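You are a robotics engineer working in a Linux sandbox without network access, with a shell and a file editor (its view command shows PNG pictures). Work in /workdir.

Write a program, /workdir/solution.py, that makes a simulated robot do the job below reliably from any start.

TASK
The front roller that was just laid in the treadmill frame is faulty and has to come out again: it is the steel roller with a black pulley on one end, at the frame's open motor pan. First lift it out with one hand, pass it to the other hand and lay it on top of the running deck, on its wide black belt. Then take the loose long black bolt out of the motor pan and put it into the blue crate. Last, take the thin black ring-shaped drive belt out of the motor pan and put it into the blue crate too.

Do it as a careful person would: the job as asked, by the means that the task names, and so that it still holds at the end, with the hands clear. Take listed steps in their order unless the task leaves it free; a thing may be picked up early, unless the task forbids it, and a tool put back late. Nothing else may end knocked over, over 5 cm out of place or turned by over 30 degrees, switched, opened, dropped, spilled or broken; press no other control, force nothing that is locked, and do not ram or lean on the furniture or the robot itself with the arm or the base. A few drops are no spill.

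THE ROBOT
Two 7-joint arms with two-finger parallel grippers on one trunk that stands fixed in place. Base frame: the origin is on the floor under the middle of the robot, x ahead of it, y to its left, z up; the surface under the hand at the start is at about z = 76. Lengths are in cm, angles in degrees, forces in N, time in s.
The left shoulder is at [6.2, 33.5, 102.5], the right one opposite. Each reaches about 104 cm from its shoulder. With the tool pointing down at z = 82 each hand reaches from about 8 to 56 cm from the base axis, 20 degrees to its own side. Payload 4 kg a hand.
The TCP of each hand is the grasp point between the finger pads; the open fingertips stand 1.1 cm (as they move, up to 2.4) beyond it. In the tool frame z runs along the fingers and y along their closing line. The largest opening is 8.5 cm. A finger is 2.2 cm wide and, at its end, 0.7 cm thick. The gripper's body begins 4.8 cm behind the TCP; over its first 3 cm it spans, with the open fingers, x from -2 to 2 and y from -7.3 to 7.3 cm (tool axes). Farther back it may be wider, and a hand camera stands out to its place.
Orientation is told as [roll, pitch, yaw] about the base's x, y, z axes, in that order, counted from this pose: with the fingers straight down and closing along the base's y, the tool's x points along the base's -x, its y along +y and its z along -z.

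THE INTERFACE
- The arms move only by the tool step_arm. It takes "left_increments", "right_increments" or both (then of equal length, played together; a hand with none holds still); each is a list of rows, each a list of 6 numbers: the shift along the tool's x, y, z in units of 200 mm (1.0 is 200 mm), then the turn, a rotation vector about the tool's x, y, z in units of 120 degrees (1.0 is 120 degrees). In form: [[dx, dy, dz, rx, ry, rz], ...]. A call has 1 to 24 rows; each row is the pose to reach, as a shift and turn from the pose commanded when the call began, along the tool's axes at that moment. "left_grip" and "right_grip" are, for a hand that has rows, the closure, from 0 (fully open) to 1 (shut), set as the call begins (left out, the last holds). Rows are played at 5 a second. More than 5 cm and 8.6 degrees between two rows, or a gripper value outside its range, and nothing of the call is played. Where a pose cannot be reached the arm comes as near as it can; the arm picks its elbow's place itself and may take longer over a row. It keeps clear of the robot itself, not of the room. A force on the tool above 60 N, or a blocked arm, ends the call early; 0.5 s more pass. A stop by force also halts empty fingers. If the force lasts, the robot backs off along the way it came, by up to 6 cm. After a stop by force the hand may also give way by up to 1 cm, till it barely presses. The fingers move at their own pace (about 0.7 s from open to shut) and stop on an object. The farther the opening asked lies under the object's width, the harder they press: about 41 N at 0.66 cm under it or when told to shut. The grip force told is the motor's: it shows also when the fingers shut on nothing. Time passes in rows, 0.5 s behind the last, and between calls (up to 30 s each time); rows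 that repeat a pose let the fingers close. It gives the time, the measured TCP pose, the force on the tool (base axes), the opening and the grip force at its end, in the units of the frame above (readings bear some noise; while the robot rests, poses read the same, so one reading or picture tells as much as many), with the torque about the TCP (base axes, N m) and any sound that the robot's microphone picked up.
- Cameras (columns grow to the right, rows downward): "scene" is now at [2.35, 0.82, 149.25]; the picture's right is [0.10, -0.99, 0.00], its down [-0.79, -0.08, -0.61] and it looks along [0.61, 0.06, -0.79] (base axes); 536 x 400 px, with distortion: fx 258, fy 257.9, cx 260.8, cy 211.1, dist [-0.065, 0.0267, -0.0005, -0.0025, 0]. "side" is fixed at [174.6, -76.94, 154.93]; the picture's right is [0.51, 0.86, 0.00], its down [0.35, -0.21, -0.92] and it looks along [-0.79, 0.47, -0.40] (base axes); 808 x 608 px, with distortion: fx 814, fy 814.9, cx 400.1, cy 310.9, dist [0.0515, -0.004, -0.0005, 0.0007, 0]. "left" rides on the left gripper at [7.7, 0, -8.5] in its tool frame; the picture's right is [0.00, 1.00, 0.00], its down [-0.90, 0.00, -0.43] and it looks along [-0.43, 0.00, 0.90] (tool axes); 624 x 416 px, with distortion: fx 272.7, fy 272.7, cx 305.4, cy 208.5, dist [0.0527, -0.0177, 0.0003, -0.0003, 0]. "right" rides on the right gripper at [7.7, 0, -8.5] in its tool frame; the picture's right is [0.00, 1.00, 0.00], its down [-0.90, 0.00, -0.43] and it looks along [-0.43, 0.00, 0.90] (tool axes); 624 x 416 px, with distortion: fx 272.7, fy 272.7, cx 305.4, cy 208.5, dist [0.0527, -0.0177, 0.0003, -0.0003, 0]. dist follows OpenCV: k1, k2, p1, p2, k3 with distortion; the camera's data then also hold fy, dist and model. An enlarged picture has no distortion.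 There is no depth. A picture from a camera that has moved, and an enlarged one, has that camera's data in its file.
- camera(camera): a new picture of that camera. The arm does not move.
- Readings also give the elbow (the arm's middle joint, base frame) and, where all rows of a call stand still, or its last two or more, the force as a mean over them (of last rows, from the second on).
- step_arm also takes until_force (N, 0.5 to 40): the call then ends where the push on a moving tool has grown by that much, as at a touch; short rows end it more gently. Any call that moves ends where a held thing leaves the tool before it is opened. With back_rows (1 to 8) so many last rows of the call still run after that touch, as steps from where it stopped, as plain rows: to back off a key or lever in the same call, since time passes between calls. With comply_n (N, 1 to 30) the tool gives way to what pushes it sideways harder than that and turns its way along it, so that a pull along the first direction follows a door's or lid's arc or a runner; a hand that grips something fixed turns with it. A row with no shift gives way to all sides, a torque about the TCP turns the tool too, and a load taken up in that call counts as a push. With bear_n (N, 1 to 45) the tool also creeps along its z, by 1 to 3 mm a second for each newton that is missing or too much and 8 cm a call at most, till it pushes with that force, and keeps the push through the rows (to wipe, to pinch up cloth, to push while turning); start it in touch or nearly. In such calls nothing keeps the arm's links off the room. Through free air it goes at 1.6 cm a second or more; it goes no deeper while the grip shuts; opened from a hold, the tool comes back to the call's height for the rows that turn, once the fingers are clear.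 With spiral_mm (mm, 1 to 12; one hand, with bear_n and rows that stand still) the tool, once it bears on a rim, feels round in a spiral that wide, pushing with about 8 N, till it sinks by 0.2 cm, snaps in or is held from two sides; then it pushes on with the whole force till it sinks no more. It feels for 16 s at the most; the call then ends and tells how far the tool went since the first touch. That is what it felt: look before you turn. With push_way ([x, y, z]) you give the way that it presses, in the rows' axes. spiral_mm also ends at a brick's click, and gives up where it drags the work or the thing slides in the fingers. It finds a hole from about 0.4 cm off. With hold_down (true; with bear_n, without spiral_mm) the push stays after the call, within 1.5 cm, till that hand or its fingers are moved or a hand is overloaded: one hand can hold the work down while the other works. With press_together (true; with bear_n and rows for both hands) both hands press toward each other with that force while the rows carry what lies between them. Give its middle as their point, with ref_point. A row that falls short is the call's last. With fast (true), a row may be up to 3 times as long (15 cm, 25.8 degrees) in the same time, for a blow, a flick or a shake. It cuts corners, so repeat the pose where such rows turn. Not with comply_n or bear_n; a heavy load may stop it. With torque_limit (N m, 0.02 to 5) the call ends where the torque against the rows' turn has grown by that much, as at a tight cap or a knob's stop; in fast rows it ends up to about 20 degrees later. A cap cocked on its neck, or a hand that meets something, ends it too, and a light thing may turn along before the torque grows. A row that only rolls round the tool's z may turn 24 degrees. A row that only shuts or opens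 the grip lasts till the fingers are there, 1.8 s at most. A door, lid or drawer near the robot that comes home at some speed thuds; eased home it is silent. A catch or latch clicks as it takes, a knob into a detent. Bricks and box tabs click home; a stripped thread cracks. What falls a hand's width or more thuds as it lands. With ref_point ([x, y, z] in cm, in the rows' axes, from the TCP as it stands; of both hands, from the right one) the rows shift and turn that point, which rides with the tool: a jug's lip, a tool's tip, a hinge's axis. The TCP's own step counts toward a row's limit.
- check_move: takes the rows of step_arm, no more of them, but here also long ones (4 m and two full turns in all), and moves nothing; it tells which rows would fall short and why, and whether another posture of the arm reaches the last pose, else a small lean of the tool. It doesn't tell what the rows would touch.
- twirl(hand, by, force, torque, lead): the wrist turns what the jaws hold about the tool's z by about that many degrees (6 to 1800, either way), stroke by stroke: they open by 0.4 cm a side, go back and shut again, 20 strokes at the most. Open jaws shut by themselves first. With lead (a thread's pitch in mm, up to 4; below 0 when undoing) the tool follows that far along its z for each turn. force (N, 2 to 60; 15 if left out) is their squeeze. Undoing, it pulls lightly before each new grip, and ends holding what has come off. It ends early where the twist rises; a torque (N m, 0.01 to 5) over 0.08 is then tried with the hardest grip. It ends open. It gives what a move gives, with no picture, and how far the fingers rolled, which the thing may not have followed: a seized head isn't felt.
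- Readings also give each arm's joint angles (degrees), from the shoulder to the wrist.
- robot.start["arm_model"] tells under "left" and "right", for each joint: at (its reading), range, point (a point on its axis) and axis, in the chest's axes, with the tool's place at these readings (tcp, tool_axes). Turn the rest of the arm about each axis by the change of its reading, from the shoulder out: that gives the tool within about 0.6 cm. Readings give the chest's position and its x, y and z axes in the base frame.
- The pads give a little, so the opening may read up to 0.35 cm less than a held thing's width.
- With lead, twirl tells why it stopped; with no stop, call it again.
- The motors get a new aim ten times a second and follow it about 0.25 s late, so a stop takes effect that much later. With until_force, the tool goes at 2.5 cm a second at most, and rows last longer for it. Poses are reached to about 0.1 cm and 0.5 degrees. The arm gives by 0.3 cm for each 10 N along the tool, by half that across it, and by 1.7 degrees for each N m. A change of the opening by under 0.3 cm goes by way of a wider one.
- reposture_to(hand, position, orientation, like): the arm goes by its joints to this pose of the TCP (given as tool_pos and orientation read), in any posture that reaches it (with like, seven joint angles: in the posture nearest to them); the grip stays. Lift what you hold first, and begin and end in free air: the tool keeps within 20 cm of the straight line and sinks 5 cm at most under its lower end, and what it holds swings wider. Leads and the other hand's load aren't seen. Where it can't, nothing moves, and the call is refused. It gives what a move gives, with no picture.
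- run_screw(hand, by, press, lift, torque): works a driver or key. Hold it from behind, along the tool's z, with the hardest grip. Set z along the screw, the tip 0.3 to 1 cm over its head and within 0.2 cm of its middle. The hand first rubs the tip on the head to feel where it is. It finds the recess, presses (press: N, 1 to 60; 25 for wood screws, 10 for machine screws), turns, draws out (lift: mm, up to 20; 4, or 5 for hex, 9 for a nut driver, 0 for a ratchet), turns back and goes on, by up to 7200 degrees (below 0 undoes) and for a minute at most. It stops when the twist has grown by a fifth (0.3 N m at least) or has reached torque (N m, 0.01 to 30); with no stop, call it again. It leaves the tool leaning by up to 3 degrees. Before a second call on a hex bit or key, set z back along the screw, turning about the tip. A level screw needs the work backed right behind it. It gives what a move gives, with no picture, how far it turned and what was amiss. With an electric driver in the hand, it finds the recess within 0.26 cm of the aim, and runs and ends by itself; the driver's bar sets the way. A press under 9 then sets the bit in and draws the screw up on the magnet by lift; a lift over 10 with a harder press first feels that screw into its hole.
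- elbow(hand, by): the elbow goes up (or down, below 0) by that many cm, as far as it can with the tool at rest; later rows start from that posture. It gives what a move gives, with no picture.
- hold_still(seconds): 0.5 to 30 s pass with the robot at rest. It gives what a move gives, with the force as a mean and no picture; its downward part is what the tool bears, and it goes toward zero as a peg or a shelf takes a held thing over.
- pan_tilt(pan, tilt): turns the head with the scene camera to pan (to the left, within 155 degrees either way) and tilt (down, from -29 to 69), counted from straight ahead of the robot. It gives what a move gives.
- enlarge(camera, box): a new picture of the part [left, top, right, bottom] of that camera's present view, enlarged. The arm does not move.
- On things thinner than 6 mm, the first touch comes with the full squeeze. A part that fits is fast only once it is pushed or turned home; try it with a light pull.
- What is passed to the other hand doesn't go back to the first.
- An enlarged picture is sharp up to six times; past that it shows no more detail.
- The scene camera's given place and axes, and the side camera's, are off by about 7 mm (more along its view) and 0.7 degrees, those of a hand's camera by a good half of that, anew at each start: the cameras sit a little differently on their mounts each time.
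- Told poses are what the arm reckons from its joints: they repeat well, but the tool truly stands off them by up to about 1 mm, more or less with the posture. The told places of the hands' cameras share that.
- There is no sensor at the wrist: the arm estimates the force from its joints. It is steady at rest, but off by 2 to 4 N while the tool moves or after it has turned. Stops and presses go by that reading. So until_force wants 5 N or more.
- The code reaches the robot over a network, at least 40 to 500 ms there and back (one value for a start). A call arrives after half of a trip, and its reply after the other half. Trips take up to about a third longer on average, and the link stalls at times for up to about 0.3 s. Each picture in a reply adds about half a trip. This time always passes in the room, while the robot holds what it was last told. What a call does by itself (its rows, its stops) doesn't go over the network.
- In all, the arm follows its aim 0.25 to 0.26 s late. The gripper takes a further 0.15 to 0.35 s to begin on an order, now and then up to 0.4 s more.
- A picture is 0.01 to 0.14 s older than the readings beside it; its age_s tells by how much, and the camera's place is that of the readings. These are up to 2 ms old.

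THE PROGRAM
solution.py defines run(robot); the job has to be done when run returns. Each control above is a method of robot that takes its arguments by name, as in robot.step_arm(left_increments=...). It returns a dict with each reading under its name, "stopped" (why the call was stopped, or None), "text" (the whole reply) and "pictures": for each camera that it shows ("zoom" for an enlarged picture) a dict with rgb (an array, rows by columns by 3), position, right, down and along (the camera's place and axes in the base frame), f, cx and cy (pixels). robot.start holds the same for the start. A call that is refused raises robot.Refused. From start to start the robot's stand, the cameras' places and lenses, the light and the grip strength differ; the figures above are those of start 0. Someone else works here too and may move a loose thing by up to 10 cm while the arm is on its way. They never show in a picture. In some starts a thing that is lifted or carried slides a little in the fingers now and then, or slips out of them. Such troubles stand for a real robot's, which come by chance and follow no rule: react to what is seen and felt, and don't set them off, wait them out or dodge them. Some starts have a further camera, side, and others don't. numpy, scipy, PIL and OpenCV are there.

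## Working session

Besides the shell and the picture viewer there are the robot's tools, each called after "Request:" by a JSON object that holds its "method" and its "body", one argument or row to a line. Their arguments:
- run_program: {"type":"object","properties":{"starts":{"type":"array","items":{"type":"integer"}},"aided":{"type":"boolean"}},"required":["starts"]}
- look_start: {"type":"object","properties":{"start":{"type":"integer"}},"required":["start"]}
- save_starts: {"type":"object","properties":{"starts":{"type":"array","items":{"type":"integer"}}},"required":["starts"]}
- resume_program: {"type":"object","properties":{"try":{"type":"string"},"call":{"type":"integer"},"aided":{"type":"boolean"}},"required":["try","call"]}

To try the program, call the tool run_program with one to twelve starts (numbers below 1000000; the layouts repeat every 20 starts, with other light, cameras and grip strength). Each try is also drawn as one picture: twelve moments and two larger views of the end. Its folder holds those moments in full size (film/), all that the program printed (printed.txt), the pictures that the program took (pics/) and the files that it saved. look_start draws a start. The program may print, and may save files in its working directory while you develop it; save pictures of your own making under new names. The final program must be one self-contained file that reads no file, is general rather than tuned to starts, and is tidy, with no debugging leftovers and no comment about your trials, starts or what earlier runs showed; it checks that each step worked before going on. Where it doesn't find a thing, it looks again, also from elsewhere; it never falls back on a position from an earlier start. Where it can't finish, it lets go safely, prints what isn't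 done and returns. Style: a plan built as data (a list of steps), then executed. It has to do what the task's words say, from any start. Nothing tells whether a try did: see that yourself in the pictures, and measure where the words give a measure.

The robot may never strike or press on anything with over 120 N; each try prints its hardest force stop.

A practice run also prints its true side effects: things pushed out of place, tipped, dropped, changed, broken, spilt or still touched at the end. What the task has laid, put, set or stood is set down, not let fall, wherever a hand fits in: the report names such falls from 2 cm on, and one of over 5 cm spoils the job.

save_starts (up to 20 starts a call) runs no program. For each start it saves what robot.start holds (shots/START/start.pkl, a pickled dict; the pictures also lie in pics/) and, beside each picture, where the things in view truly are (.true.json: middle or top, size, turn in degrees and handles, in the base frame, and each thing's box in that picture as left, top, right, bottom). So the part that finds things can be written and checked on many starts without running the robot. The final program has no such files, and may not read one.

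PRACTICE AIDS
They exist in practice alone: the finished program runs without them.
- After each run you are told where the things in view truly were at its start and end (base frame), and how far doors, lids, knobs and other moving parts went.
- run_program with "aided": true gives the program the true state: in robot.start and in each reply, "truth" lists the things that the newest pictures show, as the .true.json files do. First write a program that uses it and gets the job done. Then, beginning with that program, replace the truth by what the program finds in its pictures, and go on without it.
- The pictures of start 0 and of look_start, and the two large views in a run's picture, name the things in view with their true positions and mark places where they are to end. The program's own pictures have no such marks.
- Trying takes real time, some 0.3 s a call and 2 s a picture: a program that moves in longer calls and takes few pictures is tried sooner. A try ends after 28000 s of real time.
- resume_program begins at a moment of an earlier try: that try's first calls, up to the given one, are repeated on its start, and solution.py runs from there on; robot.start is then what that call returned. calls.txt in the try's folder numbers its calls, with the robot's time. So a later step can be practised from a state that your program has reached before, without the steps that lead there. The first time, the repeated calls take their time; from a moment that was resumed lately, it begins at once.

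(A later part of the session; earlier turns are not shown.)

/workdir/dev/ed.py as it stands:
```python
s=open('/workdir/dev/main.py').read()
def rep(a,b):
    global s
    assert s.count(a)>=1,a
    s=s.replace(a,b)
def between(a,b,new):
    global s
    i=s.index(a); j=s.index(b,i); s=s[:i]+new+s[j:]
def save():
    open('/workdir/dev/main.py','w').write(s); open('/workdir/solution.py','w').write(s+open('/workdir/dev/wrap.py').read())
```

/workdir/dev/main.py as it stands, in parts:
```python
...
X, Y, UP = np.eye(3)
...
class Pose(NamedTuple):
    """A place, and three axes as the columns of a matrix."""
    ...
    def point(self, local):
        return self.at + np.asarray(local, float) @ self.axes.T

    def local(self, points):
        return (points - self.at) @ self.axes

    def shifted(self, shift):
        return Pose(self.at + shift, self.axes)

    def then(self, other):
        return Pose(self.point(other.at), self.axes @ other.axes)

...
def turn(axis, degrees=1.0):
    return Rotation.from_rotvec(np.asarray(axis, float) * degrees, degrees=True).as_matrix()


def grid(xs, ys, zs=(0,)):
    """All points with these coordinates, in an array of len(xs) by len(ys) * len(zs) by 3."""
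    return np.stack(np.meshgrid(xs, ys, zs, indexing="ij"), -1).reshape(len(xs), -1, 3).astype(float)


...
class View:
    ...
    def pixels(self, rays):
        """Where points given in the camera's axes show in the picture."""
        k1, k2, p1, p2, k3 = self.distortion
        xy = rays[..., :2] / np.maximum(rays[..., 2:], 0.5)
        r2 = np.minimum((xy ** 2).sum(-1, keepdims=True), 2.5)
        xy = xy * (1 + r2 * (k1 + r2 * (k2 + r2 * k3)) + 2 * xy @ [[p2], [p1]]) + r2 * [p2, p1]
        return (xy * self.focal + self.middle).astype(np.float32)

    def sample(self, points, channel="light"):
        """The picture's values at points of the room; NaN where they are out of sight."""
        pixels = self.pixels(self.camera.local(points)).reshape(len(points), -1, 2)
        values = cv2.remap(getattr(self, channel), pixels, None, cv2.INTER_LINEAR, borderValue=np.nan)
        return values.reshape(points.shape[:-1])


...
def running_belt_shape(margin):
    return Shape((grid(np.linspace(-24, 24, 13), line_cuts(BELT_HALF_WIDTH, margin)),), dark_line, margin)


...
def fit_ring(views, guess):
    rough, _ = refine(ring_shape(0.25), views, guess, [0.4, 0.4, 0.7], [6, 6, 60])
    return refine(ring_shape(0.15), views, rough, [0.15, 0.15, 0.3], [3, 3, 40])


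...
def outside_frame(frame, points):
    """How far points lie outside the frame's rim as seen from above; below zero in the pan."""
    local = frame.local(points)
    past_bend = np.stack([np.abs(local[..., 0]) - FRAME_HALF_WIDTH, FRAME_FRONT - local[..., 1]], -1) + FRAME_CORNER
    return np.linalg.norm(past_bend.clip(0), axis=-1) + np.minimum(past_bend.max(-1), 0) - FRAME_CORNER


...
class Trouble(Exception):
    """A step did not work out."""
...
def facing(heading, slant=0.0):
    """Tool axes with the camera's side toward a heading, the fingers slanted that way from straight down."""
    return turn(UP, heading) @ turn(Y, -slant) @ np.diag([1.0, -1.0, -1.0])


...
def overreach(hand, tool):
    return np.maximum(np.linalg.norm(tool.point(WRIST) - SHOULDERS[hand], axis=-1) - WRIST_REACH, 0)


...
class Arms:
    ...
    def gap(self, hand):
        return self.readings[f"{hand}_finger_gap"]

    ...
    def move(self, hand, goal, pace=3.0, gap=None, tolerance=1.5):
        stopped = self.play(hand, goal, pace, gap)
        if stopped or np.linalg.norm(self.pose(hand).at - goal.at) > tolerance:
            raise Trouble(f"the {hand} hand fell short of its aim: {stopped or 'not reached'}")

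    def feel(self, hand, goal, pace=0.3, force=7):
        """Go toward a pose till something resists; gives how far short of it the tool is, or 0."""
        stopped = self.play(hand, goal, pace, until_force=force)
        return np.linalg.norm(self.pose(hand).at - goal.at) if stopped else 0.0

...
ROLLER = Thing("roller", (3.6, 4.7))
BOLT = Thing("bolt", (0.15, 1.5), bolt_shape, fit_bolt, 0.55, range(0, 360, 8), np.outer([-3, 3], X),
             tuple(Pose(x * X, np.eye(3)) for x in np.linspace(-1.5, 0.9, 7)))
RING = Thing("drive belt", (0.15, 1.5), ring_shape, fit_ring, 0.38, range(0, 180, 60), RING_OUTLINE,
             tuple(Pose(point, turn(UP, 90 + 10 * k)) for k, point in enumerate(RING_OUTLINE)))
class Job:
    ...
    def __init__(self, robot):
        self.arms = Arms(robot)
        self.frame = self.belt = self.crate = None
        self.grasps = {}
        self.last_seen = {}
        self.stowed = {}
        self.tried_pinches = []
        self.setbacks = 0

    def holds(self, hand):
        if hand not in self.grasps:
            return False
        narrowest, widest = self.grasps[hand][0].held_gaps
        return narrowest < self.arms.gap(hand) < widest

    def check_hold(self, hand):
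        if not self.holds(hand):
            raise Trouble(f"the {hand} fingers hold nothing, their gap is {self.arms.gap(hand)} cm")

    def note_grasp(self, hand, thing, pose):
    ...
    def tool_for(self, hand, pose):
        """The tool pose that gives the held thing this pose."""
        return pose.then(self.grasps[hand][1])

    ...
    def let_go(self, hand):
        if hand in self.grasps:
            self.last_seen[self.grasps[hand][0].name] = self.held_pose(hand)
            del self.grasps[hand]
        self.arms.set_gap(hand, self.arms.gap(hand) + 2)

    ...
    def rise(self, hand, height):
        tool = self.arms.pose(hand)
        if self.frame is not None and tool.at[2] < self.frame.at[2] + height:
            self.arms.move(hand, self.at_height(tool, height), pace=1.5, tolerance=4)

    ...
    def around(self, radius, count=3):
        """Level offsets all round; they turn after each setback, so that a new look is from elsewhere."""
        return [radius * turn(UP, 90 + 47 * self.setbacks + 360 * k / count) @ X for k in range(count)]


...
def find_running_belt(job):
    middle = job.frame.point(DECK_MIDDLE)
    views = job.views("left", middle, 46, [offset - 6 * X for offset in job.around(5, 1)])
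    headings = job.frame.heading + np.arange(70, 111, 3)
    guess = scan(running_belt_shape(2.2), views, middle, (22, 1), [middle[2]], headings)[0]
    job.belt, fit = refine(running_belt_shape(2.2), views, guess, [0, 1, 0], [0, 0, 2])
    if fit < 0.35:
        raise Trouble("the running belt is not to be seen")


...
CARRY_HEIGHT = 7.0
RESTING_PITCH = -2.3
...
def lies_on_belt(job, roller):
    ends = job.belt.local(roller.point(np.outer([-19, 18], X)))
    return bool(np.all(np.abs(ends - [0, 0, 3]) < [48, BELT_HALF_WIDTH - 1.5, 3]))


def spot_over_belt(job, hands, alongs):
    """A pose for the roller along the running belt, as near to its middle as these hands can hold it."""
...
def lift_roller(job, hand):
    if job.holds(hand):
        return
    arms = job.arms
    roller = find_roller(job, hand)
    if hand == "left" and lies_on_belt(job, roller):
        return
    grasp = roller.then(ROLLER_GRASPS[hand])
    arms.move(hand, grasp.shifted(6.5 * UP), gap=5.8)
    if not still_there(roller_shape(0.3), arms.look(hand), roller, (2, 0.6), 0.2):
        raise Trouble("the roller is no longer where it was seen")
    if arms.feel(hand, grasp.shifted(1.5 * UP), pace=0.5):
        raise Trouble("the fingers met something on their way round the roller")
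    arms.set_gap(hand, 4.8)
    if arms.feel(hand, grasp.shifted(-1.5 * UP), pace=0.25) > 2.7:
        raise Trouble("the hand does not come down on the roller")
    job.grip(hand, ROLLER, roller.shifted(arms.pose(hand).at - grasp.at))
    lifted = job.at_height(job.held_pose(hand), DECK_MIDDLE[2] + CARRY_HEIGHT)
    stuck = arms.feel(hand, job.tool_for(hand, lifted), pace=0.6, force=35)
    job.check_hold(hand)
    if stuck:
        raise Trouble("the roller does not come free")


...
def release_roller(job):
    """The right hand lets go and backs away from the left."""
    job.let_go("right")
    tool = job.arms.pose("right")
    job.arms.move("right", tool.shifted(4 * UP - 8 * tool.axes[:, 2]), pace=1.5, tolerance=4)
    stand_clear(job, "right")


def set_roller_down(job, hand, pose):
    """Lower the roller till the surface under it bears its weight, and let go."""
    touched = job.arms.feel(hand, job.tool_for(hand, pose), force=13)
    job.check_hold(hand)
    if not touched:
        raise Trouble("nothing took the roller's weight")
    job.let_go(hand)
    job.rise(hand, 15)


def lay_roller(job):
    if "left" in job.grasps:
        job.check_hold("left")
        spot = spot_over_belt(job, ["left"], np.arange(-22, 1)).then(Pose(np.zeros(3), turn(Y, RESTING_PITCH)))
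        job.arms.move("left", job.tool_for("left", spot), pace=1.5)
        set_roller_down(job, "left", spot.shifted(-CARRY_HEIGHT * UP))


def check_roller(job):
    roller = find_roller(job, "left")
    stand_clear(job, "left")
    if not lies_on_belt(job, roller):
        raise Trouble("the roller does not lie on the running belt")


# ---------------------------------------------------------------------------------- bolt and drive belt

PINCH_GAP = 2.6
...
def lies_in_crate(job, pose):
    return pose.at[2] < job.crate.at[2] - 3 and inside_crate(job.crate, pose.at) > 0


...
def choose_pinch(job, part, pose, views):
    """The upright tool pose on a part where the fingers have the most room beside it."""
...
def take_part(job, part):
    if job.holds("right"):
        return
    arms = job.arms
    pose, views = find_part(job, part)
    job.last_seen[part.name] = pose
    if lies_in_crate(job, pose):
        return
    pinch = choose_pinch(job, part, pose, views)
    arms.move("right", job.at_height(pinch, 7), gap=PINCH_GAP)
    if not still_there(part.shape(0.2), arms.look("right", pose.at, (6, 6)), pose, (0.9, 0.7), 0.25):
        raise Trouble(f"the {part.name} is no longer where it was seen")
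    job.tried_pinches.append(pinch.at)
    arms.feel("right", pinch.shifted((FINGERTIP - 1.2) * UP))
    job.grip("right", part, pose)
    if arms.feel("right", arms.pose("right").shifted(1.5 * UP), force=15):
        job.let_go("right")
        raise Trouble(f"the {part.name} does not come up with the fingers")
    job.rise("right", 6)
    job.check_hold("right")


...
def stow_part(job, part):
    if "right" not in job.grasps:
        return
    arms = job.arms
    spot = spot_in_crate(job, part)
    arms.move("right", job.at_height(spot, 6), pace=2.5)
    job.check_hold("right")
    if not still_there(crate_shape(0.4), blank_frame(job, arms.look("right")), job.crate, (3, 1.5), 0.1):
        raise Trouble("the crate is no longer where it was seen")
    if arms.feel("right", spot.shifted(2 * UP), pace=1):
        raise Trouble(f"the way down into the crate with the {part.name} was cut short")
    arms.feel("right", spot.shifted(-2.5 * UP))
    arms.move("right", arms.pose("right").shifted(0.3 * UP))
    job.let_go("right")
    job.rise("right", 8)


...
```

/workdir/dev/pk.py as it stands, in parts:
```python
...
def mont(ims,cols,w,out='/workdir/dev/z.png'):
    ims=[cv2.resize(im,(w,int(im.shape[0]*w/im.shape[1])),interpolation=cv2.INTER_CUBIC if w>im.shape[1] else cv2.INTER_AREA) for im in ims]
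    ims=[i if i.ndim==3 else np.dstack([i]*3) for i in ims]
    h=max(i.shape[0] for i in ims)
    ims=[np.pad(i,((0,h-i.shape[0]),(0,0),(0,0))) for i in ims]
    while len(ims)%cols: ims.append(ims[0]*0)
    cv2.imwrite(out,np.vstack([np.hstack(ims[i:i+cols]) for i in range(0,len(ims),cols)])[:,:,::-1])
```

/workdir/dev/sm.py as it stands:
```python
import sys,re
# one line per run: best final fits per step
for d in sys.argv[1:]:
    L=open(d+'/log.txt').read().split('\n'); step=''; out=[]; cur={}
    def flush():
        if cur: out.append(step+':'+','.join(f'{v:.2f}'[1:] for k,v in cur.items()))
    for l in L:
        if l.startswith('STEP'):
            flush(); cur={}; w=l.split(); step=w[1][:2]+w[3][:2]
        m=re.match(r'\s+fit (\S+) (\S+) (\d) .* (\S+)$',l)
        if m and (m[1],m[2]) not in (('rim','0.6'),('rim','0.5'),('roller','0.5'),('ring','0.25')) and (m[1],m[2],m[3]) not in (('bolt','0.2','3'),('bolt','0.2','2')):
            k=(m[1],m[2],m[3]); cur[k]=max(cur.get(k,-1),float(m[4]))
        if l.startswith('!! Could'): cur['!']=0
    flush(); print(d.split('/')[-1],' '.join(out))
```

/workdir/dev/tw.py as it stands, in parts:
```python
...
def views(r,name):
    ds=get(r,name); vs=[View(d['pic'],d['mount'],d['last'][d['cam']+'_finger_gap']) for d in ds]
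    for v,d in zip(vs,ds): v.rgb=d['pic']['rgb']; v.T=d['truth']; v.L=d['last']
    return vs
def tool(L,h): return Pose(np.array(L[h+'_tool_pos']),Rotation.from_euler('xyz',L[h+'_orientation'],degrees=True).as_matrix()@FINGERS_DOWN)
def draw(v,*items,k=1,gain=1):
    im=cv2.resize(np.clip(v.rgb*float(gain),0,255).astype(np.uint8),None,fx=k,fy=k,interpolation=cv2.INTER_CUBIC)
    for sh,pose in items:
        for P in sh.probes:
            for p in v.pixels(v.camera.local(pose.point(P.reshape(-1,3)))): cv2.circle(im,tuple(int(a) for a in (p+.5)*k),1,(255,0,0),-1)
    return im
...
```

```bash
cd /workdir; awk '/STEP take the drive/{c=1} /STEP see the/{c=0} c==1' runs/014_start16/log.txt | grep " r \[\|TRUE drive\|TEXT\|!!\|ring 0.15" | grep -v "gap 8" | sed 's/ T \[[^]]*\]//; s/ q \[.*//' | cut -c1-130; echo; awk '/STEP set the bolt/{c=1} /STEP find the/{c=0} c==1' runs/014_start0/log.txt | grep " r \[\|TRUE roller b\|TEXT\|!!" | grep -v "gap 8" | sed 's/ T \[[^]]*\]//; s/ q \[.*//' | cut -c1-130; grep "rim 0.3" runs/014_start12/log.txt
```

```text
    fit ring 0.15 3 [ 58.4  -36.14  88.54] [ 4.7 -4.7 58. ] d [ 0.2  -0.04  0.6 ] 0.57
    fit ring 0.15 3 [ 70.72 -36.13  89.27] [23.5  1.  38.3] d [-0.2   0.1   0.23] 0.33
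    fit ring 0.15 3 [ 46.23 -20.63  86.87] [-3.4  3.7 69.3] d [ 0.16 -0.12  0.37] 0.24
    fit ring 0.15 3 [ 58.36 -36.1   88.46] [  1.2  -6.5 107.4] d [ 0.17 -0.01  0.37] 0.57
  #102 242.6 r [56.14, -31.58, 96.82] [0.0, 0.3, -152.6] F [0.0, -0.9, -2.2] gap 2.64 0.0
  #104 248.9 r [56.02, -31.59, 90.13] [-0.3, -0.1, -152.6] F [0.0, 0.7, 1.0] gap 2.64 0.0
  #105 250.3 r [55.82, -30.78, 90.14] [-1.0, -0.1, -152.4] F [-3.3, 10.0, 0.9] gap 0.48 25.1
  #106 252.1 r [55.82, -30.78, 90.14] [-1.1, -0.1, -152.5] F [0.1, 0.2, -0.1] gap 0.48 24.7
    TEXT ["stopped in row 5 (right hand): the force on the tool changed by as much as was asked; the commanded pose now lies on th
  #107 253.5 r [55.82, -30.78, 90.14] [-1.1, -0.1, -152.5] F [0.3, -0.3, 0.3] gap 2.48 0.0
!! Could not take the drive belt out of the motor pan: the drive belt does not come up with the fingers
  #110 257.7 r [55.82, -30.78, 90.14] [-1.1, -0.1, -152.5] F [0.2, -0.3, -0.1] gap 4.48 0.1
  #111 260.5 r [55.77, -30.83, 104.83] [-1.1, -0.1, -152.5] F [-0.3, 0.9, -0.9] gap 4.48 0.0
      TRUE drive belt [57.9, -35.4, 88.6] -93.0 9 [86.9, 90.2]
    fit ring 0.15 3 [ 57.9  -35.39  88.73] [ 3.7 -5.4 65.5] d [ 0.15 -0.01  0.59] 0.56
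    fit ring 0.15 3 [ 70.74 -35.52  89.58] [21.2 -5.5 61.9] d [ 0.28 -0.04  0.16] 0.32
    fit ring 0.15 3 [ 43.89 -34.9   87.26] [ 21.6 -12.6  14.6] d [-0.11  0.25  0.09] 0.28
    fit ring 0.15 3 [ 70.62 -34.26  89.88] [12.9 -3.7 88.2] d [-0.58  0.49  0.64] 0.26
    fit ring 0.15 3 [ 57.93 -35.48  88.52] [  2.6  -7.3 101.8] d [ 0.14 -0.07  0.12] 0.57
  #124 292.6 r [53.13, -34.72, 96.83] [0.2, -0.2, -98.4] F [0.6, 0.2, 1.9] gap 2.6 0.0
  #126 298.8 r [53.06, -34.78, 90.05] [-0.1, 0.2, -98.5] F [-0.6, -0.2, -0.2] gap 2.6 0.1
  #127 300.4 r [53.07, -34.78, 90.07] [-0.1, 0.2, -98.5] F [-0.1, 0.7, 0.4] gap 0.56 25.1
  #128 302.4 r [53.12, -34.8, 91.58] [-0.1, 0.2, -98.5] F [0.7, 1.9, -1.7] gap 0.56 25.0
  #129 303.8 r [53.08, -34.78, 95.84] [-0.1, 0.2, -98.5] F [2.2, -1.8, -1.1] gap 0.56 24.8
  #130 306.9 r [49.21, -58.55, 95.86] [-0.1, -0.4, -90.1] F [-0.1, -0.6, -0.7] gap 0.56 25.4
      TRUE drive belt [54.3, -58.3, 94.8] -81.0 4 [94.0, 95.7]
  #132 314.7 r [49.19, -58.46, 80.65] [-0.1, 0.2, -89.6] F [0.4, 0.8, -0.6] gap 0.56 25.2
  #133 317.4 r [49.1, -58.58, 78.84] [-0.1, 0.1, -89.6] F [-1.1, -0.8, 1.1] gap 0.56 24.7
    TEXT ["stopped in row 9 (right hand): the force on the tool changed by as much as was asked; the commanded pose now lies on th
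  #134 318.4 r [49.12, -58.55, 79.04] [-0.1, 0.1, -89.6] F [-1.4, -1.4, 0.2] gap 0.56 25.2
  #135 319.8 r [49.12, -58.55, 79.05] [-0.1, 0.1, -90.1] F [-0.7, -1.4, 0.1] gap 2.6 0.0
  #136 323.2 r [49.1, -58.52, 97.87] [-0.1, 0.1, -90.1] F [-0.6, -2.2, -0.2] gap 2.6 0.1

  #76 174.8 r [42.71, -50.43, 95.86] [-0.1, 0.1, 170.6] F [0.1, 1.7, -2.0] gap 0.51 38.1
  #77 175.8 r [42.71, -50.53, 95.86] [-0.1, 0.0, 170.2] F [-0.1, 0.6, -1.5] gap 0.51 38.5
      TRUE roller bolt [42.8, -50.5, 93.9] -89.0 87 [92.9, 94.9]
  #79 183.3 r [42.49, -50.52, 80.76] [0.0, 0.0, 169.9] F [-0.4, -0.1, 0.5] gap 0.51 38.1
  #80 186.0 r [42.61, -50.42, 78.79] [-0.1, 0.0, 169.7] F [0.1, 1.1, 2.7] gap 0.51 38.3
    TEXT ["stopped in row 10 (right hand): the force on the tool changed by as much as was asked; the commanded pose now lies on t
  #81 187.0 r [42.64, -50.56, 79.12] [0.0, 0.1, 169.7] F [-0.4, -0.5, -0.3] gap 0.51 38.4
  #82 188.3 r [42.63, -50.51, 79.09] [0.0, 0.1, 169.7] F [-1.9, 0.9, -0.1] gap 2.48 0.0
  #83 191.6 r [42.55, -50.46, 97.94] [0.0, 0.1, 169.7] F [-0.4, 1.6, -1.3] gap 2.48 0.0
      TRUE roller bolt [42.5, -50.7, 76.9] -22.0 86 [76.0, 77.7]
    fit rim 0.3 2 [ 57.99 -30.1   89.79] [0. 0. 0.] d [-0.2  -0.25 -0.21] 0.7
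    fit rim 0.3 2 [ 50.26 -51.77  85.49] [0.  0.  0.3] d [ 0.02 -0.02 -0.02] 0.57
    fit rim 0.3 2 [ 45.39 -47.92  83.74] [  0.    0.  -89.8] d [ 0.48 -0.33 -1.28] 0.24
    fit rim 0.3 2 [ 50.26 -51.76  85.48] [0.  0.  0.3] d [ 0.02 -0.02 -0.03] 0.57
    fit rim 0.3 2 [ 50.26 -51.77  85.48] [0.  0.  0.2] d [0.03 0.01 0.02] 0.57
    fit rim 0.3 2 [ 45.34 -47.97  83.68] [  0.    0.  -89.8] d [ 0.53 -0.4  -1.41] 0.24
    fit rim 0.3 2 [ 50.26 -51.77  85.48] [0.  0.  0.2] d [0.55 0.55 1.55] 0.57
```

```bash
cd /workdir/dev; cat tw.py pk.py; ls ../runs/014_start16/*.pkl | xargs -n1 basename | tr '\n' ' '
```

```text
from main import *
from pk import *
import time
def views(r,name):
    ds=get(r,name); vs=[View(d['pic'],d['mount'],d['last'][d['cam']+'_finger_gap']) for d in ds]
    for v,d in zip(vs,ds): v.rgb=d['pic']['rgb']; v.T=d['truth']; v.L=d['last']
    return vs
def tool(L,h): return Pose(np.array(L[h+'_tool_pos']),Rotation.from_euler('xyz',L[h+'_orientation'],degrees=True).as_matrix()@FINGERS_DOWN)
def draw(v,*items,k=1,gain=1):
    im=cv2.resize(np.clip(v.rgb*float(gain),0,255).astype(np.uint8),None,fx=k,fy=k,interpolation=cv2.INTER_CUBIC)
    for sh,pose in items:
        for P in sh.probes:
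            for p in v.pixels(v.camera.local(pose.point(P.reshape(-1,3)))): cv2.circle(im,tuple(int(a) for a in (p+.5)*k),1,(255,0,0),-1)
    return im
def eul(p): return Rotation.from_matrix(p.axes).as_euler('xyz',degrees=True).round(1)
np.set_printoptions(suppress=True,precision=2,linewidth=200)
import pickle,cv2,glob,sys,numpy as np
def rd(f):
    d=pickle.load(open(f,'rb')); d['pic']['rgb']=cv2.imdecode(d['pic'].pop('png'),1); return d
def get(run,name): return [rd(f) for f in sorted(glob.glob(f'{run}/*_{name}.pkl'))]
def mont(ims,cols,w,out='/workdir/dev/z.png'):
    ims=[cv2.resize(im,(w,int(im.shape[0]*w/im.shape[1])),interpolation=cv2.INTER_CUBIC if w>im.shape[1] else cv2.INTER_AREA) for im in ims]
    ims=[i if i.ndim==3 else np.dstack([i]*3) for i in ims]
    h=max(i.shape[0] for i in ims)
    ims=[np.pad(i,((0,h-i.shape[0]),(0,0),(0,0))) for i in ims]
    while len(ims)%cols: ims.append(ims[0]*0)
    cv2.imwrite(out,np.vstack([np.hstack(ims[i:i+cols]) for i in range(0,len(ims),cols)])[:,:,::-1])
001_get_ready-left.pkl 002_get_ready-right.pkl 003_find_frame.pkl 004_find_frame.pkl 005_find_running_belt.pkl 006_lift_roller-right.pkl 007_lift_roller-right.pkl 008_lift_roller-right.pkl 009_lift_roller-right.pkl 010_offer_roller.pkl 011_offer_roller.pkl 012_check_roller.pkl 013_check_roller.pkl 014_check_roller.pkl 015_find_crate.pkl 016_find_crate.pkl 017_take_part-bolt.pkl 018_take_part-bolt.pkl 019_take_part-bolt.pkl 020_take_part-bolt.pkl 021_take_part-bolt.pkl 022_take_part-bolt.pkl 023_take_part-bolt.pkl 024_stow_part-bolt.pkl 025_check_part-bolt.pkl 026_check_part-bolt.pkl 027_find_crate.pkl 028_find_crate.pkl 029_take_part-belt.pkl 030_take_part-belt.pkl 031_take_part-belt.pkl 032_take_part-belt.pkl 033_take_part-belt.pkl 034_take_part-belt.pkl 035_take_part-belt.pkl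 036_take_part-belt.pkl 037_take_part-belt.pkl 038_take_part-belt.pkl 039_take_part-belt.pkl 040_take_part-belt.pkl 041_take_part-belt.pkl 042_take_part-belt.pkl 043_stow_part-belt.pkl 044_check_part-belt.pkl 045_check_part-belt.pkl 
```

```bash
cd /workdir/dev; cat > t10.py <<'EOF'
from tw import *
vs=views('../runs/014_start16','take_part-belt')[3:7]
pose,f=fit_ring(vs[:3],Pose(np.array([58.36,-36.1,88.46]),np.eye(3)))
ims=[]
for v in vs:
    im=np.clip(v.rgb*1.6,0,255).astype(np.uint8).copy()
    for k,p in enumerate(RING.pinches):
        P=pose.then(p); px=v.pixels(v.camera.local(P.at)); a=int(np.degrees(np.arctan2(*(P.at-pose.at)[1::-1]))%360)
        if k%3==0: cv2.putText(im,str(a),tuple(int(x) for x in v.pixels(v.camera.local(pose.at+(P.at-pose.at)*1.25))),0,0.4,(255,255,0))
    t=Pose(np.array([56.02,-31.59,88.3]),facing(27.4))
    for s in(-1,1):
        q=v.pixels(v.camera.local(t.point(np.array([[-1.1,1.3,0],[1.1,1.3,0],[1.1,2,0],[-1.1,2,0]])*[1,s,1])))
        cv2.polylines(im,[q.astype(np.int32)],True,(255,0,0))
    ims.append(im)
mont(ims,2,700)
EOF
python3 t10.py
```

```text
(no output)
```

View /workdir/dev/z.png

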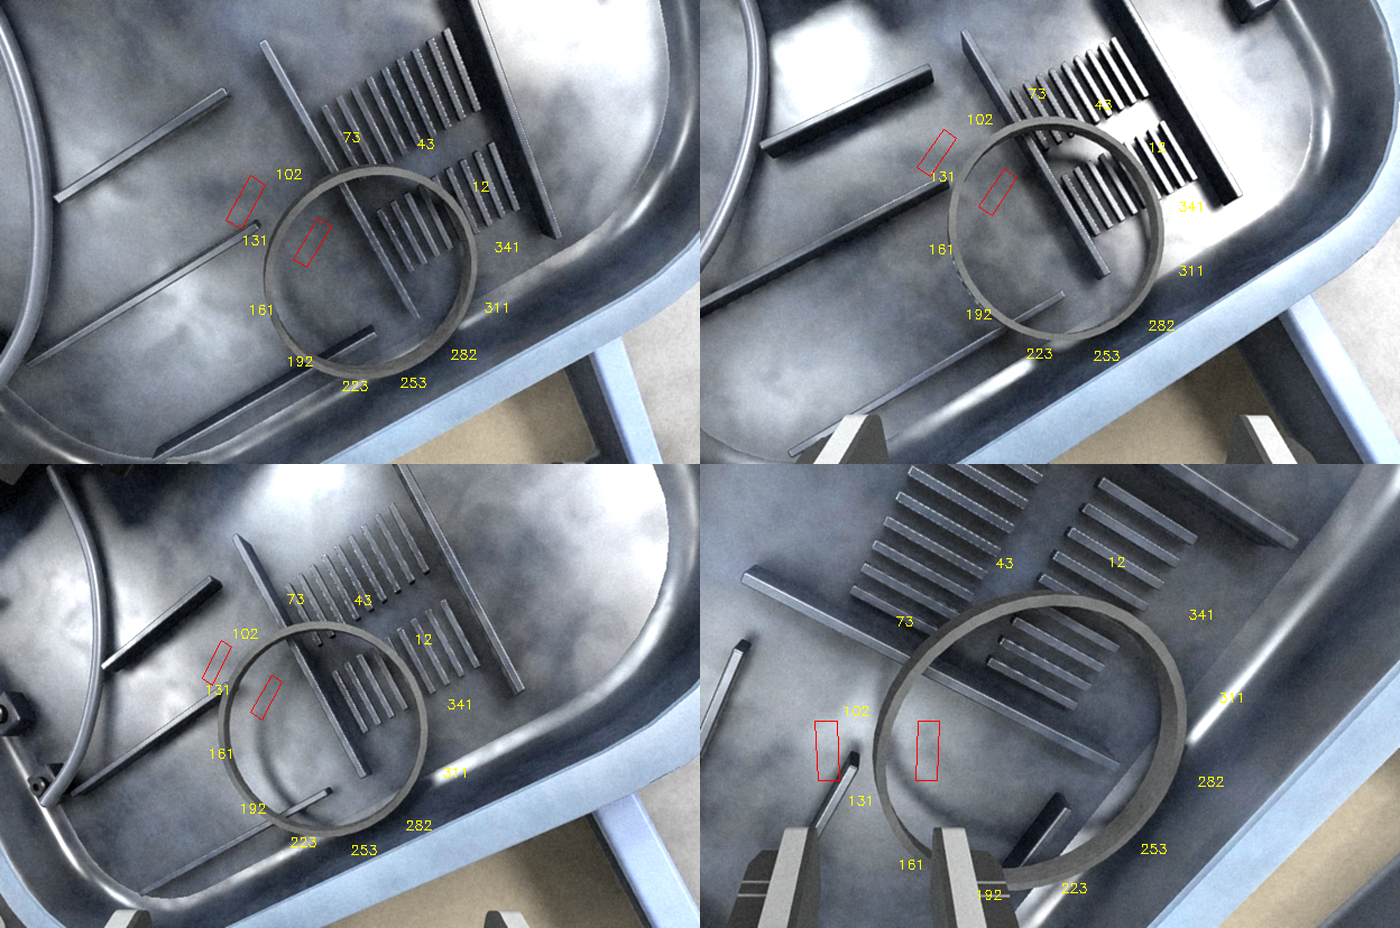

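```bash
cd /workdir/dev; cat > t11.py <<'EOF'
from tw import *
import glob
angs=np.arange(40,220,10)
print('   ',angs)
for name,fn,hw,lo in [('mean',lambda e:25*np.minimum(e,.3).mean(),1.4,.8),('sq',lambda e:200*(np.minimum(e,.3)**2).mean(),1.6,.7)]:
  print(name)
  for r in sorted(glob.glob('../runs/014*')):
    vs=views(r,'take_part-belt')[3:6]
    c=np.array(vs[0].T['drive belt']['centre'])
    pose,f=fit_ring(vs,Pose(c,np.eye(3)))
    fp=grid(np.arange(-hw,hw+.01,.147),np.arange(lo,2.4,.147)); row=[]
    for a in angs:
        P=pose.then(Pose(turn(UP,a-pose.heading)@X*5,np.eye(3))); t=Pose(P.at,facing(a+90))
        e=np.nan_to_num([np.hypot(*np.gradient(v.sample(t.point(fp*[1,s,1])))) for v in vs for s in(-1,1)],nan=.08)
        row.append(fn(e))
    print(r[-2:],np.round(row,1))
EOF
python3 t11.py
```

```text
    [ 40  50  60  70  80  90 100 110 120 130 140 150 160 170 180 190 200 210]
mean
t0 [4.7 5.  5.1 4.9 4.  2.7 1.6 1.2 1.3 1.9 2.1 1.6 1.1 1.1 1.6 2.3 2.8 3.4]
t1 [4.8 5.2 5.  4.5 3.9 3.  2.2 1.5 1.6 1.9 2.2 1.7 1.4 1.3 1.4 2.1 2.7 3.3]
12 [4.6 4.9 4.9 4.7 4.1 3.  1.8 1.2 1.1 1.6 2.  1.7 1.1 1.  1.3 1.9 2.5 3.2]
14 [4.7 5.  4.9 4.7 3.9 2.9 1.6 1.1 1.  1.5 2.  1.7 1.1 1.  1.2 1.8 2.5 3.1]
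15 [4.5 4.9 4.9 4.7 3.9 2.9 1.7 1.2 1.3 1.9 2.2 1.8 1.1 1.1 1.2 1.7 2.4 3.1]
16 [4.9 5.1 5.  4.8 4.1 3.1 1.7 1.2 1.2 1.7 2.  1.6 1.  1.1 1.3 1.9 2.5 3.1]
17 [4.7 4.9 4.9 4.7 3.9 2.9 1.7 1.2 1.2 1.6 1.9 1.6 1.1 1.1 1.3 1.9 2.5 3. ]
19 [4.5 4.8 4.7 4.5 3.9 2.8 1.7 1.2 1.2 1.7 2.1 1.9 1.3 1.3 1.6 2.1 2.7 3.3]
t2 [4.6 4.8 4.7 4.5 3.8 2.8 1.7 1.2 1.1 1.6 2.  1.7 1.1 1.  1.3 1.8 2.4 3.1]
t3 [4.6 4.9 4.9 4.7 4.1 3.  1.8 1.2 1.1 1.6 1.9 1.6 1.  1.  1.2 1.8 2.4 3. ]
t8 [4.7 5.  5.  4.8 4.2 2.9 1.9 1.3 1.2 1.7 2.1 1.8 1.2 1.1 1.4 2.  2.6 3.2]
t9 [4.6 4.9 4.9 4.7 4.  2.9 1.7 1.2 1.3 1.8 2.1 1.7 1.1 1.1 1.3 1.9 2.6 3.3]
sq
t0 [ 9.1 10.1 10.2  9.4  7.3  4.8  2.2  1.   1.3  2.5  2.8  2.1  0.7  0.8  1.4  3.   4.2  5.5]
t1 [ 9.6 10.5 10.   8.6  7.   5.1  3.3  1.9  1.8  2.4  2.7  2.   1.2  0.9  1.2  2.7  3.9  5.4]
12 [8.8 9.8 9.6 9.  7.3 5.2 2.7 1.1 0.9 1.8 2.6 2.2 1.1 0.7 1.3 2.3 3.2 4.9]
14 [9.2 9.9 9.6 8.8 6.9 4.8 2.2 0.9 0.8 1.8 2.7 2.3 1.1 0.6 0.9 2.  3.2 4.7]
15 [8.5 9.5 9.4 8.8 7.  4.7 2.3 1.1 1.2 2.4 2.9 2.3 0.9 0.6 0.7 2.  3.2 4.9]
16 [ 9.6 10.4 10.   9.1  7.2  4.9  2.3  1.   1.1  2.1  2.6  2.1  0.8  0.6  1.   2.2  3.3  4.8]
17 [9.1 9.9 9.6 8.8 7.  4.9 2.3 1.  1.  2.  2.5 2.  0.9 0.6 1.1 2.2 3.2 4.6]
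19 [8.5 9.4 9.  8.3 6.5 4.9 2.3 1.  0.9 2.  2.9 2.5 1.4 1.  1.6 2.7 3.8 5.1]
t2 [8.6 9.4 9.1 8.4 6.7 4.9 2.3 1.  0.9 2.  2.6 2.2 0.9 0.6 1.  2.2 3.1 4.7]
t3 [8.8 9.8 9.7 9.  7.3 5.6 2.6 1.1 1.  1.9 2.4 2.  0.8 0.5 0.9 2.1 3.  4.5]
t8 [ 9.2 10.  10.   9.4  7.6  5.7  2.9  1.3  1.   2.   2.8  2.3  1.1  0.7  1.4  2.5  3.4  5.1]
t9 [8.9 9.8 9.5 8.8 7.  5.1 2.2 0.9 1.2 2.4 2.9 2.2 0.9 0.6 1.  2.4 3.4 5.1]
```

```bash
cd /workdir/dev; python3 - <<'EOF'
from ed import *
between('    footprint = grid(','    pinches = [pose.then','''    footprint = grid(np.linspace(-1.8, 1.8, 25), np.linspace(0.75, PINCH_GAP / 2 + 1.1, 12))

    def cost(tool):
        patches = [tool.point(footprint * [1, side, 1]) for side in (-1, 1)]
        edges = [np.hypot(*np.gradient(view.sample(patch))) for view in views for patch in patches]
        clutter = np.mean(np.nan_to_num(np.minimum(edges, 0.3), nan=0.08) ** 2)
        at_wall = max(outside_frame(job.frame, np.array(patches)).max() + 5.5, 0)
        tried = sum(np.linalg.norm(tool.at - place) < 0.25 * np.abs(part.outline).max() for place in job.tried_pinches)
        return (200 * clutter + 2 * at_wall + 2 * tried + overreach("right", tool.shifted(8 * UP))
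                + (tool.heading / 140) ** 4 + 0.3 * np.linalg.norm(tool.at - pose.at))

''')
save()
EOF
cat > t12.py <<'EOF'
from tw import *
import glob,types
for r in sorted(glob.glob('../runs/014*')+glob.glob('../runs/010*')+glob.glob('../runs/008*')):
    out=[]
    for part,nm,tn in((BOLT,'bolt','roller bolt'),(RING,'belt','drive belt')):
        vs=views(r,'take_part-'+nm)[3:6]
        c=np.array(vs[0].T[tn]['centre']); o=np.array(vs[0].T['running deck']['centre'])-[68.3,35,91.2]
        job=types.SimpleNamespace(frame=Pose(np.array([57.5,-25.35,89.95])+o,np.eye(3)),tried_pinches=[])
        pose,f=part.fit(vs,Pose(c,turn(UP,81)))
        p=choose_pinch(job,part,pose,vs); d=p.at-pose.at
        out+= [round(pose.local(p.at)[0],1) if nm=='bolt' else round(np.degrees(np.arctan2(d[1],d[0]))%360),round(p.heading)]
    print(r[-11:],*out)
vs=views('../runs/014_start1','find_running_belt')+views('../runs/014_start16','find_running_belt')+views('../runs/014_start9','find_running_belt')
mont([draw(v,(running_belt_shape(2.2),Pose(np.array(p),turn(UP,h)))) for v,p,h in zip(vs,[[74.36,26.01,92.46],[75.21,26.77,92.46],[69.87,26.33,92.53],[74.24,25.97,92.57]],[98.6,92.6,92.7,94.9])],2,600)
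EOF
python3 t12.py
```

```text
/008_start4 0.1 81 165 74
010_start10 0.1 81 169 80
/014_start0 0.1 81 166 77
/014_start1 0.1 82 169 78
014_start12 0.1 82 168 79
014_start14 0.1 81 173 83
014_start15 0.1 82 168 76
014_start16 0.1 81 172 82
014_start17 0.1 81 171 81
014_start19 0.1 82 119 30
/014_start2 0.1 81 171 81
/014_start3 0.1 81 172 82
/014_start8 0.1 81 170 80
/014_start9 0.1 81 171 82
```

View /workdir/dev/z.png

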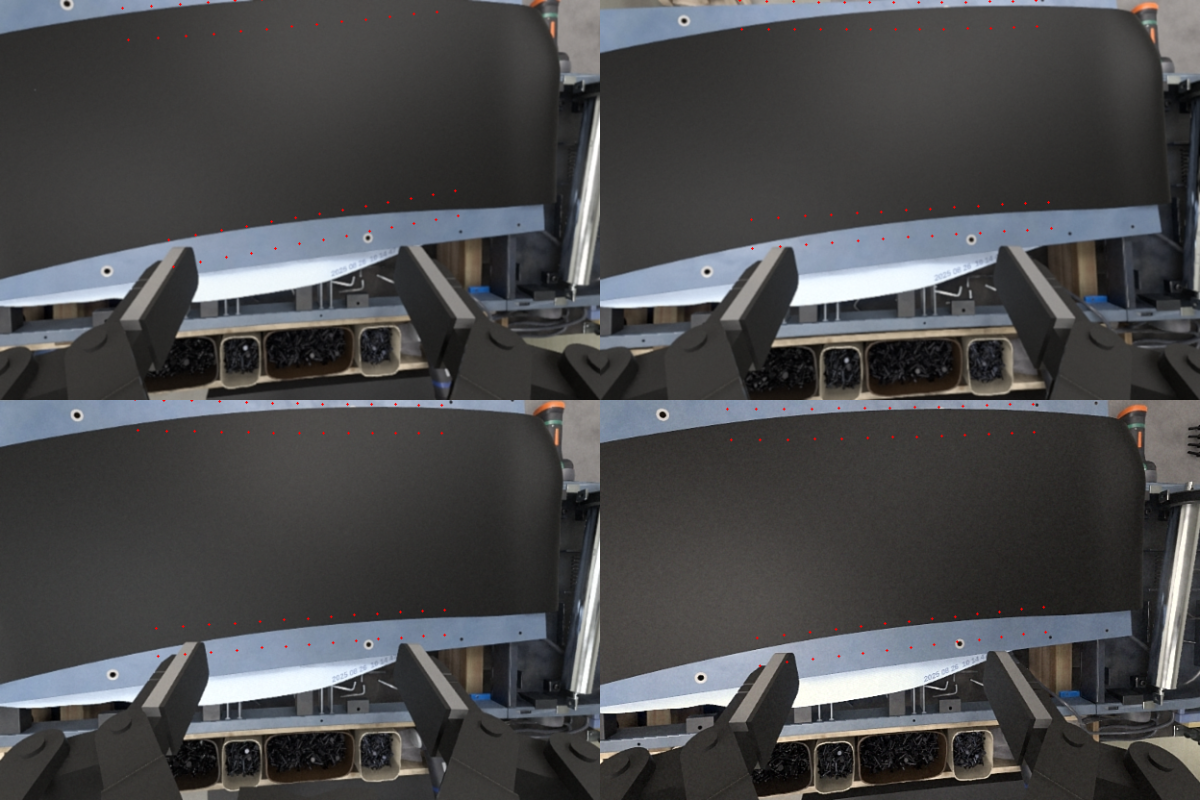

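```bash
cd /workdir/dev; python3 - <<'EOF'
from ed import *
rep('''job.views("left", middle, 46, [offset - 6 * X for offset in job.around(5, 1)])''','''job.views("left", middle, 52, [offset - 16 * X for offset in job.around(5, 1)])''')
rep('''        if not self.holds(hand):
            raise Trouble(f"the {hand} fingers hold nothing, their gap is {self.arms.gap(hand)} cm")
''','''        if not self.holds(hand):
            raise Trouble(f"it is not in the {hand} fingers, whose gap is {self.arms.gap(hand)} cm")
''')
rep('''    if lies_in_crate(job, pose):
        return
''','''    if lies_in_crate(job, pose):
        if part.name not in job.set_down:
            print(f"The {part.name} fell into the crate; it was not set down.")
        return
''')
rep('''    if hand == "left" and lies_on_belt(job, roller):
        return
''','''    if hand == "left" and lies_on_belt(job, roller):
        if ROLLER.name not in job.set_down:
            print("The roller fell onto the running belt; it was not set down.")
        return
''')
rep('''        self.stowed = {}
''','''        self.stowed = {}
        self.set_down = set()
''')
between('def set_roller_down','def check_roller','''def lay_roller(job):
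    """The left hand lowers the roller till the running belt bears its weight, and lets go."""
    if "left" not in job.grasps:
        return
    job.check_hold("left")
    spot = spot_over_belt(job, ["left"], np.arange(-22, 1)).then(Pose(np.zeros(3), turn(Y, RESTING_PITCH)))
    job.arms.move("left", job.tool_for("left", spot), pace=1.5)
    touched = job.arms.feel("left", job.tool_for("left", spot.shifted(-CARRY_HEIGHT * UP)), force=13)
    job.check_hold("left")
    if not touched:
        raise Trouble("nothing took the roller's weight")
    job.let_go("left")
    job.set_down.add(ROLLER.name)
    job.rise("left", 15)


''')
rep('''    if arms.feel("right", spot.shifted(2 * UP), pace=1):
        raise Trouble(f"the way down into the crate with the {part.name} was cut short")
''','''    blocked = arms.feel("right", spot.shifted(2 * UP), pace=1)
    job.check_hold("right")
    if blocked:
        raise Trouble("the hand met something on its way down into the crate")
''')
rep('''    job.let_go("right")
    job.rise("right", 8)
''','''    job.let_go("right")
    job.set_down.add(part.name)
    job.rise("right", 8)
''')
save()
EOF
```

```text
(no output)
```

Request:
{"method": "run_program", "body": {
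  "starts": [110],
  "aided": true
}}

```text
start 110: the program ran to its end; ended at 305 s after 120 calls; force stops 0; side effects: none; picture: runs/015_start110/film.png
truly, at the start (base frame, cm): front roller middle [63.4, -12.7, 90.9], turned -92.0 degrees; running deck middle [73.3, 45.0, 91.2], turned -85.0 degrees; roller bolt middle [53.5, -20.1, 87.3], turned 0.0 degrees; blue parts crate middle [54.8, -37.2, 80.9], turned -90.0 degrees; drive belt middle [63.3, -21.0, 88.5], turned -90.0 degrees; motor pan screw middle [45.6, -14.8, 88.0], turned -90.0 degrees; red mains switch middle [55.9, -29.9, 88.7], turned to -12.0 degrees (shut -12.0, open 12.0); motor pan screw middle [45.4, -9.5, 88.0], turned -90.0 degrees; battery pack middle [21.8, 10.9, 85.8], turned -87.0 degrees; blue cordless driver direction switch middle [31.0, 10.1, 82.6], slid to 0.4 (shut -0.4, open 0.4); near transport wheel middle [38.3, -10.5, 85.3], turned to 0.0 degrees (shut 0.0, open 360.0); blue cordless driver trigger middle [29.5, 8.5, 82.8], slid to -0.0 (shut 0.0, open 0.7); blue cordless driver middle [28.9, 10.3, 83.0], turned -87.0 degrees; loose motor cable middle [52.7, -9.4, 87.7]; blue cordless driver bit middle [34.4, 3.7, 80.8], turned to -0.0 degrees (shut 0.0, open 360.0); square screw tub middle [31.1, 24.9, 82.0], turned -90.0 degrees
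truly, at the end (base frame, cm): front roller middle [68.6, 30.4, 95.3], turned 2.0 degrees; running deck middle [73.3, 45.0, 91.2], turned -85.0 degrees; roller bolt middle [47.7, -40.9, 76.9], turned -91.0 degrees; blue parts crate middle [54.8, -37.2, 80.9], turned -90.0 degrees; drive belt middle [58.7, -43.3, 76.8], turned -72.0 degrees; red mains switch middle [55.9, -29.9, 88.7], turned to -12.0 degrees (shut -12.0, open 12.0); treadmill base frame middle [62.2, 33.5, 87.9], turned -90.0 degrees; motor pan screw middle [45.6, -14.8, 88.0], turned -90.0 degrees; running belt middle [70.0, 45.1, 91.1], its own corners [[49.1, 93.4, 91.6], [61.1, -5.3, 89.5], [92.9, -2.9, 89.4], [81.1, 97.5, 91.8]], 100% lying open; loose motor cable middle [52.7, -9.4, 87.7]; motor pan screw middle [45.4, -9.5, 88.0], turned -90.0 degrees
truly, parts that move: red mains switch turns from -12 (shut) to 12 (open) degrees: -12 at the start, -12 to -12 on the way, -12 at the end; blue cordless driver direction switch slides from -4 (shut) to 4 (open) mm: 4 at the start, 4 to 4 on the way, 4 at the end; near transport wheel turns from 0 (shut) to 360 (open) degrees: 0 at the start, 0 to 0 on the way, -0 at the end; blue cordless driver trigger slides from 0 (shut) to 7 (open) mm: -0 at the start, -0 to -0 on the way, -0 at the end; blue cordless driver bit turns from 0 (shut) to 360 (open) degrees: -0 at the start, -0 to -0 on the way, -0 at the end; far transport wheel turns from 0 (shut) to 360 (open) degrees: 0 at the start, 0 to 0 on the way, -0 at the end; green cordless driver bit turns from 0 (shut) to 360 (open) degrees: -0 at the start, -0 to -0 on the way, -0 at the end; green cordless driver direction switch slides from -4 (shut) to 4 (open) mm: 4 at the start, 4 to 4 on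 the way, 4 at the end
Done: the roller lies on the running belt; the bolt and the drive belt are in the crate.
t 305.1 pics 38 cpu 34
```

```bash
cd /workdir; python3 dev/sm.py runs/015*; awk '/STEP pass the roller/{c=1} /STEP take the right/{c=0} c==1' runs/015_start110/log.txt | grep " r \[" | sed 's/ T \[[^]]*\]//' | cut -c1-200 | sed -n '2p;9p'
```

```text
015_start110 fimo:.71 firu:.92 liro:.62,.40 paro:.54 sero:.71 ficr:.59 tabo:.80,.45 sebo:.18 sebo:.97 ficr:.59 tadr:.57,.41 sedr:.36 sedr:.62
  #28 77.2 r [66.51, 3.01, 99.39] [0.2, 46.0, -87.5] F [-0.3, -1.2, -12.8] gap 4.16 34.6 q [-3, 57, -44, 53, -8, 62, 76]
  #37 98.8 r [66.57, 2.99, 99.28] [-0.1, 46.2, -87.6] F [-0.5, -0.8, -11.5] gap 4.16 34.7 q [-3, 57, -44, 53, -8, 63, 76]
```

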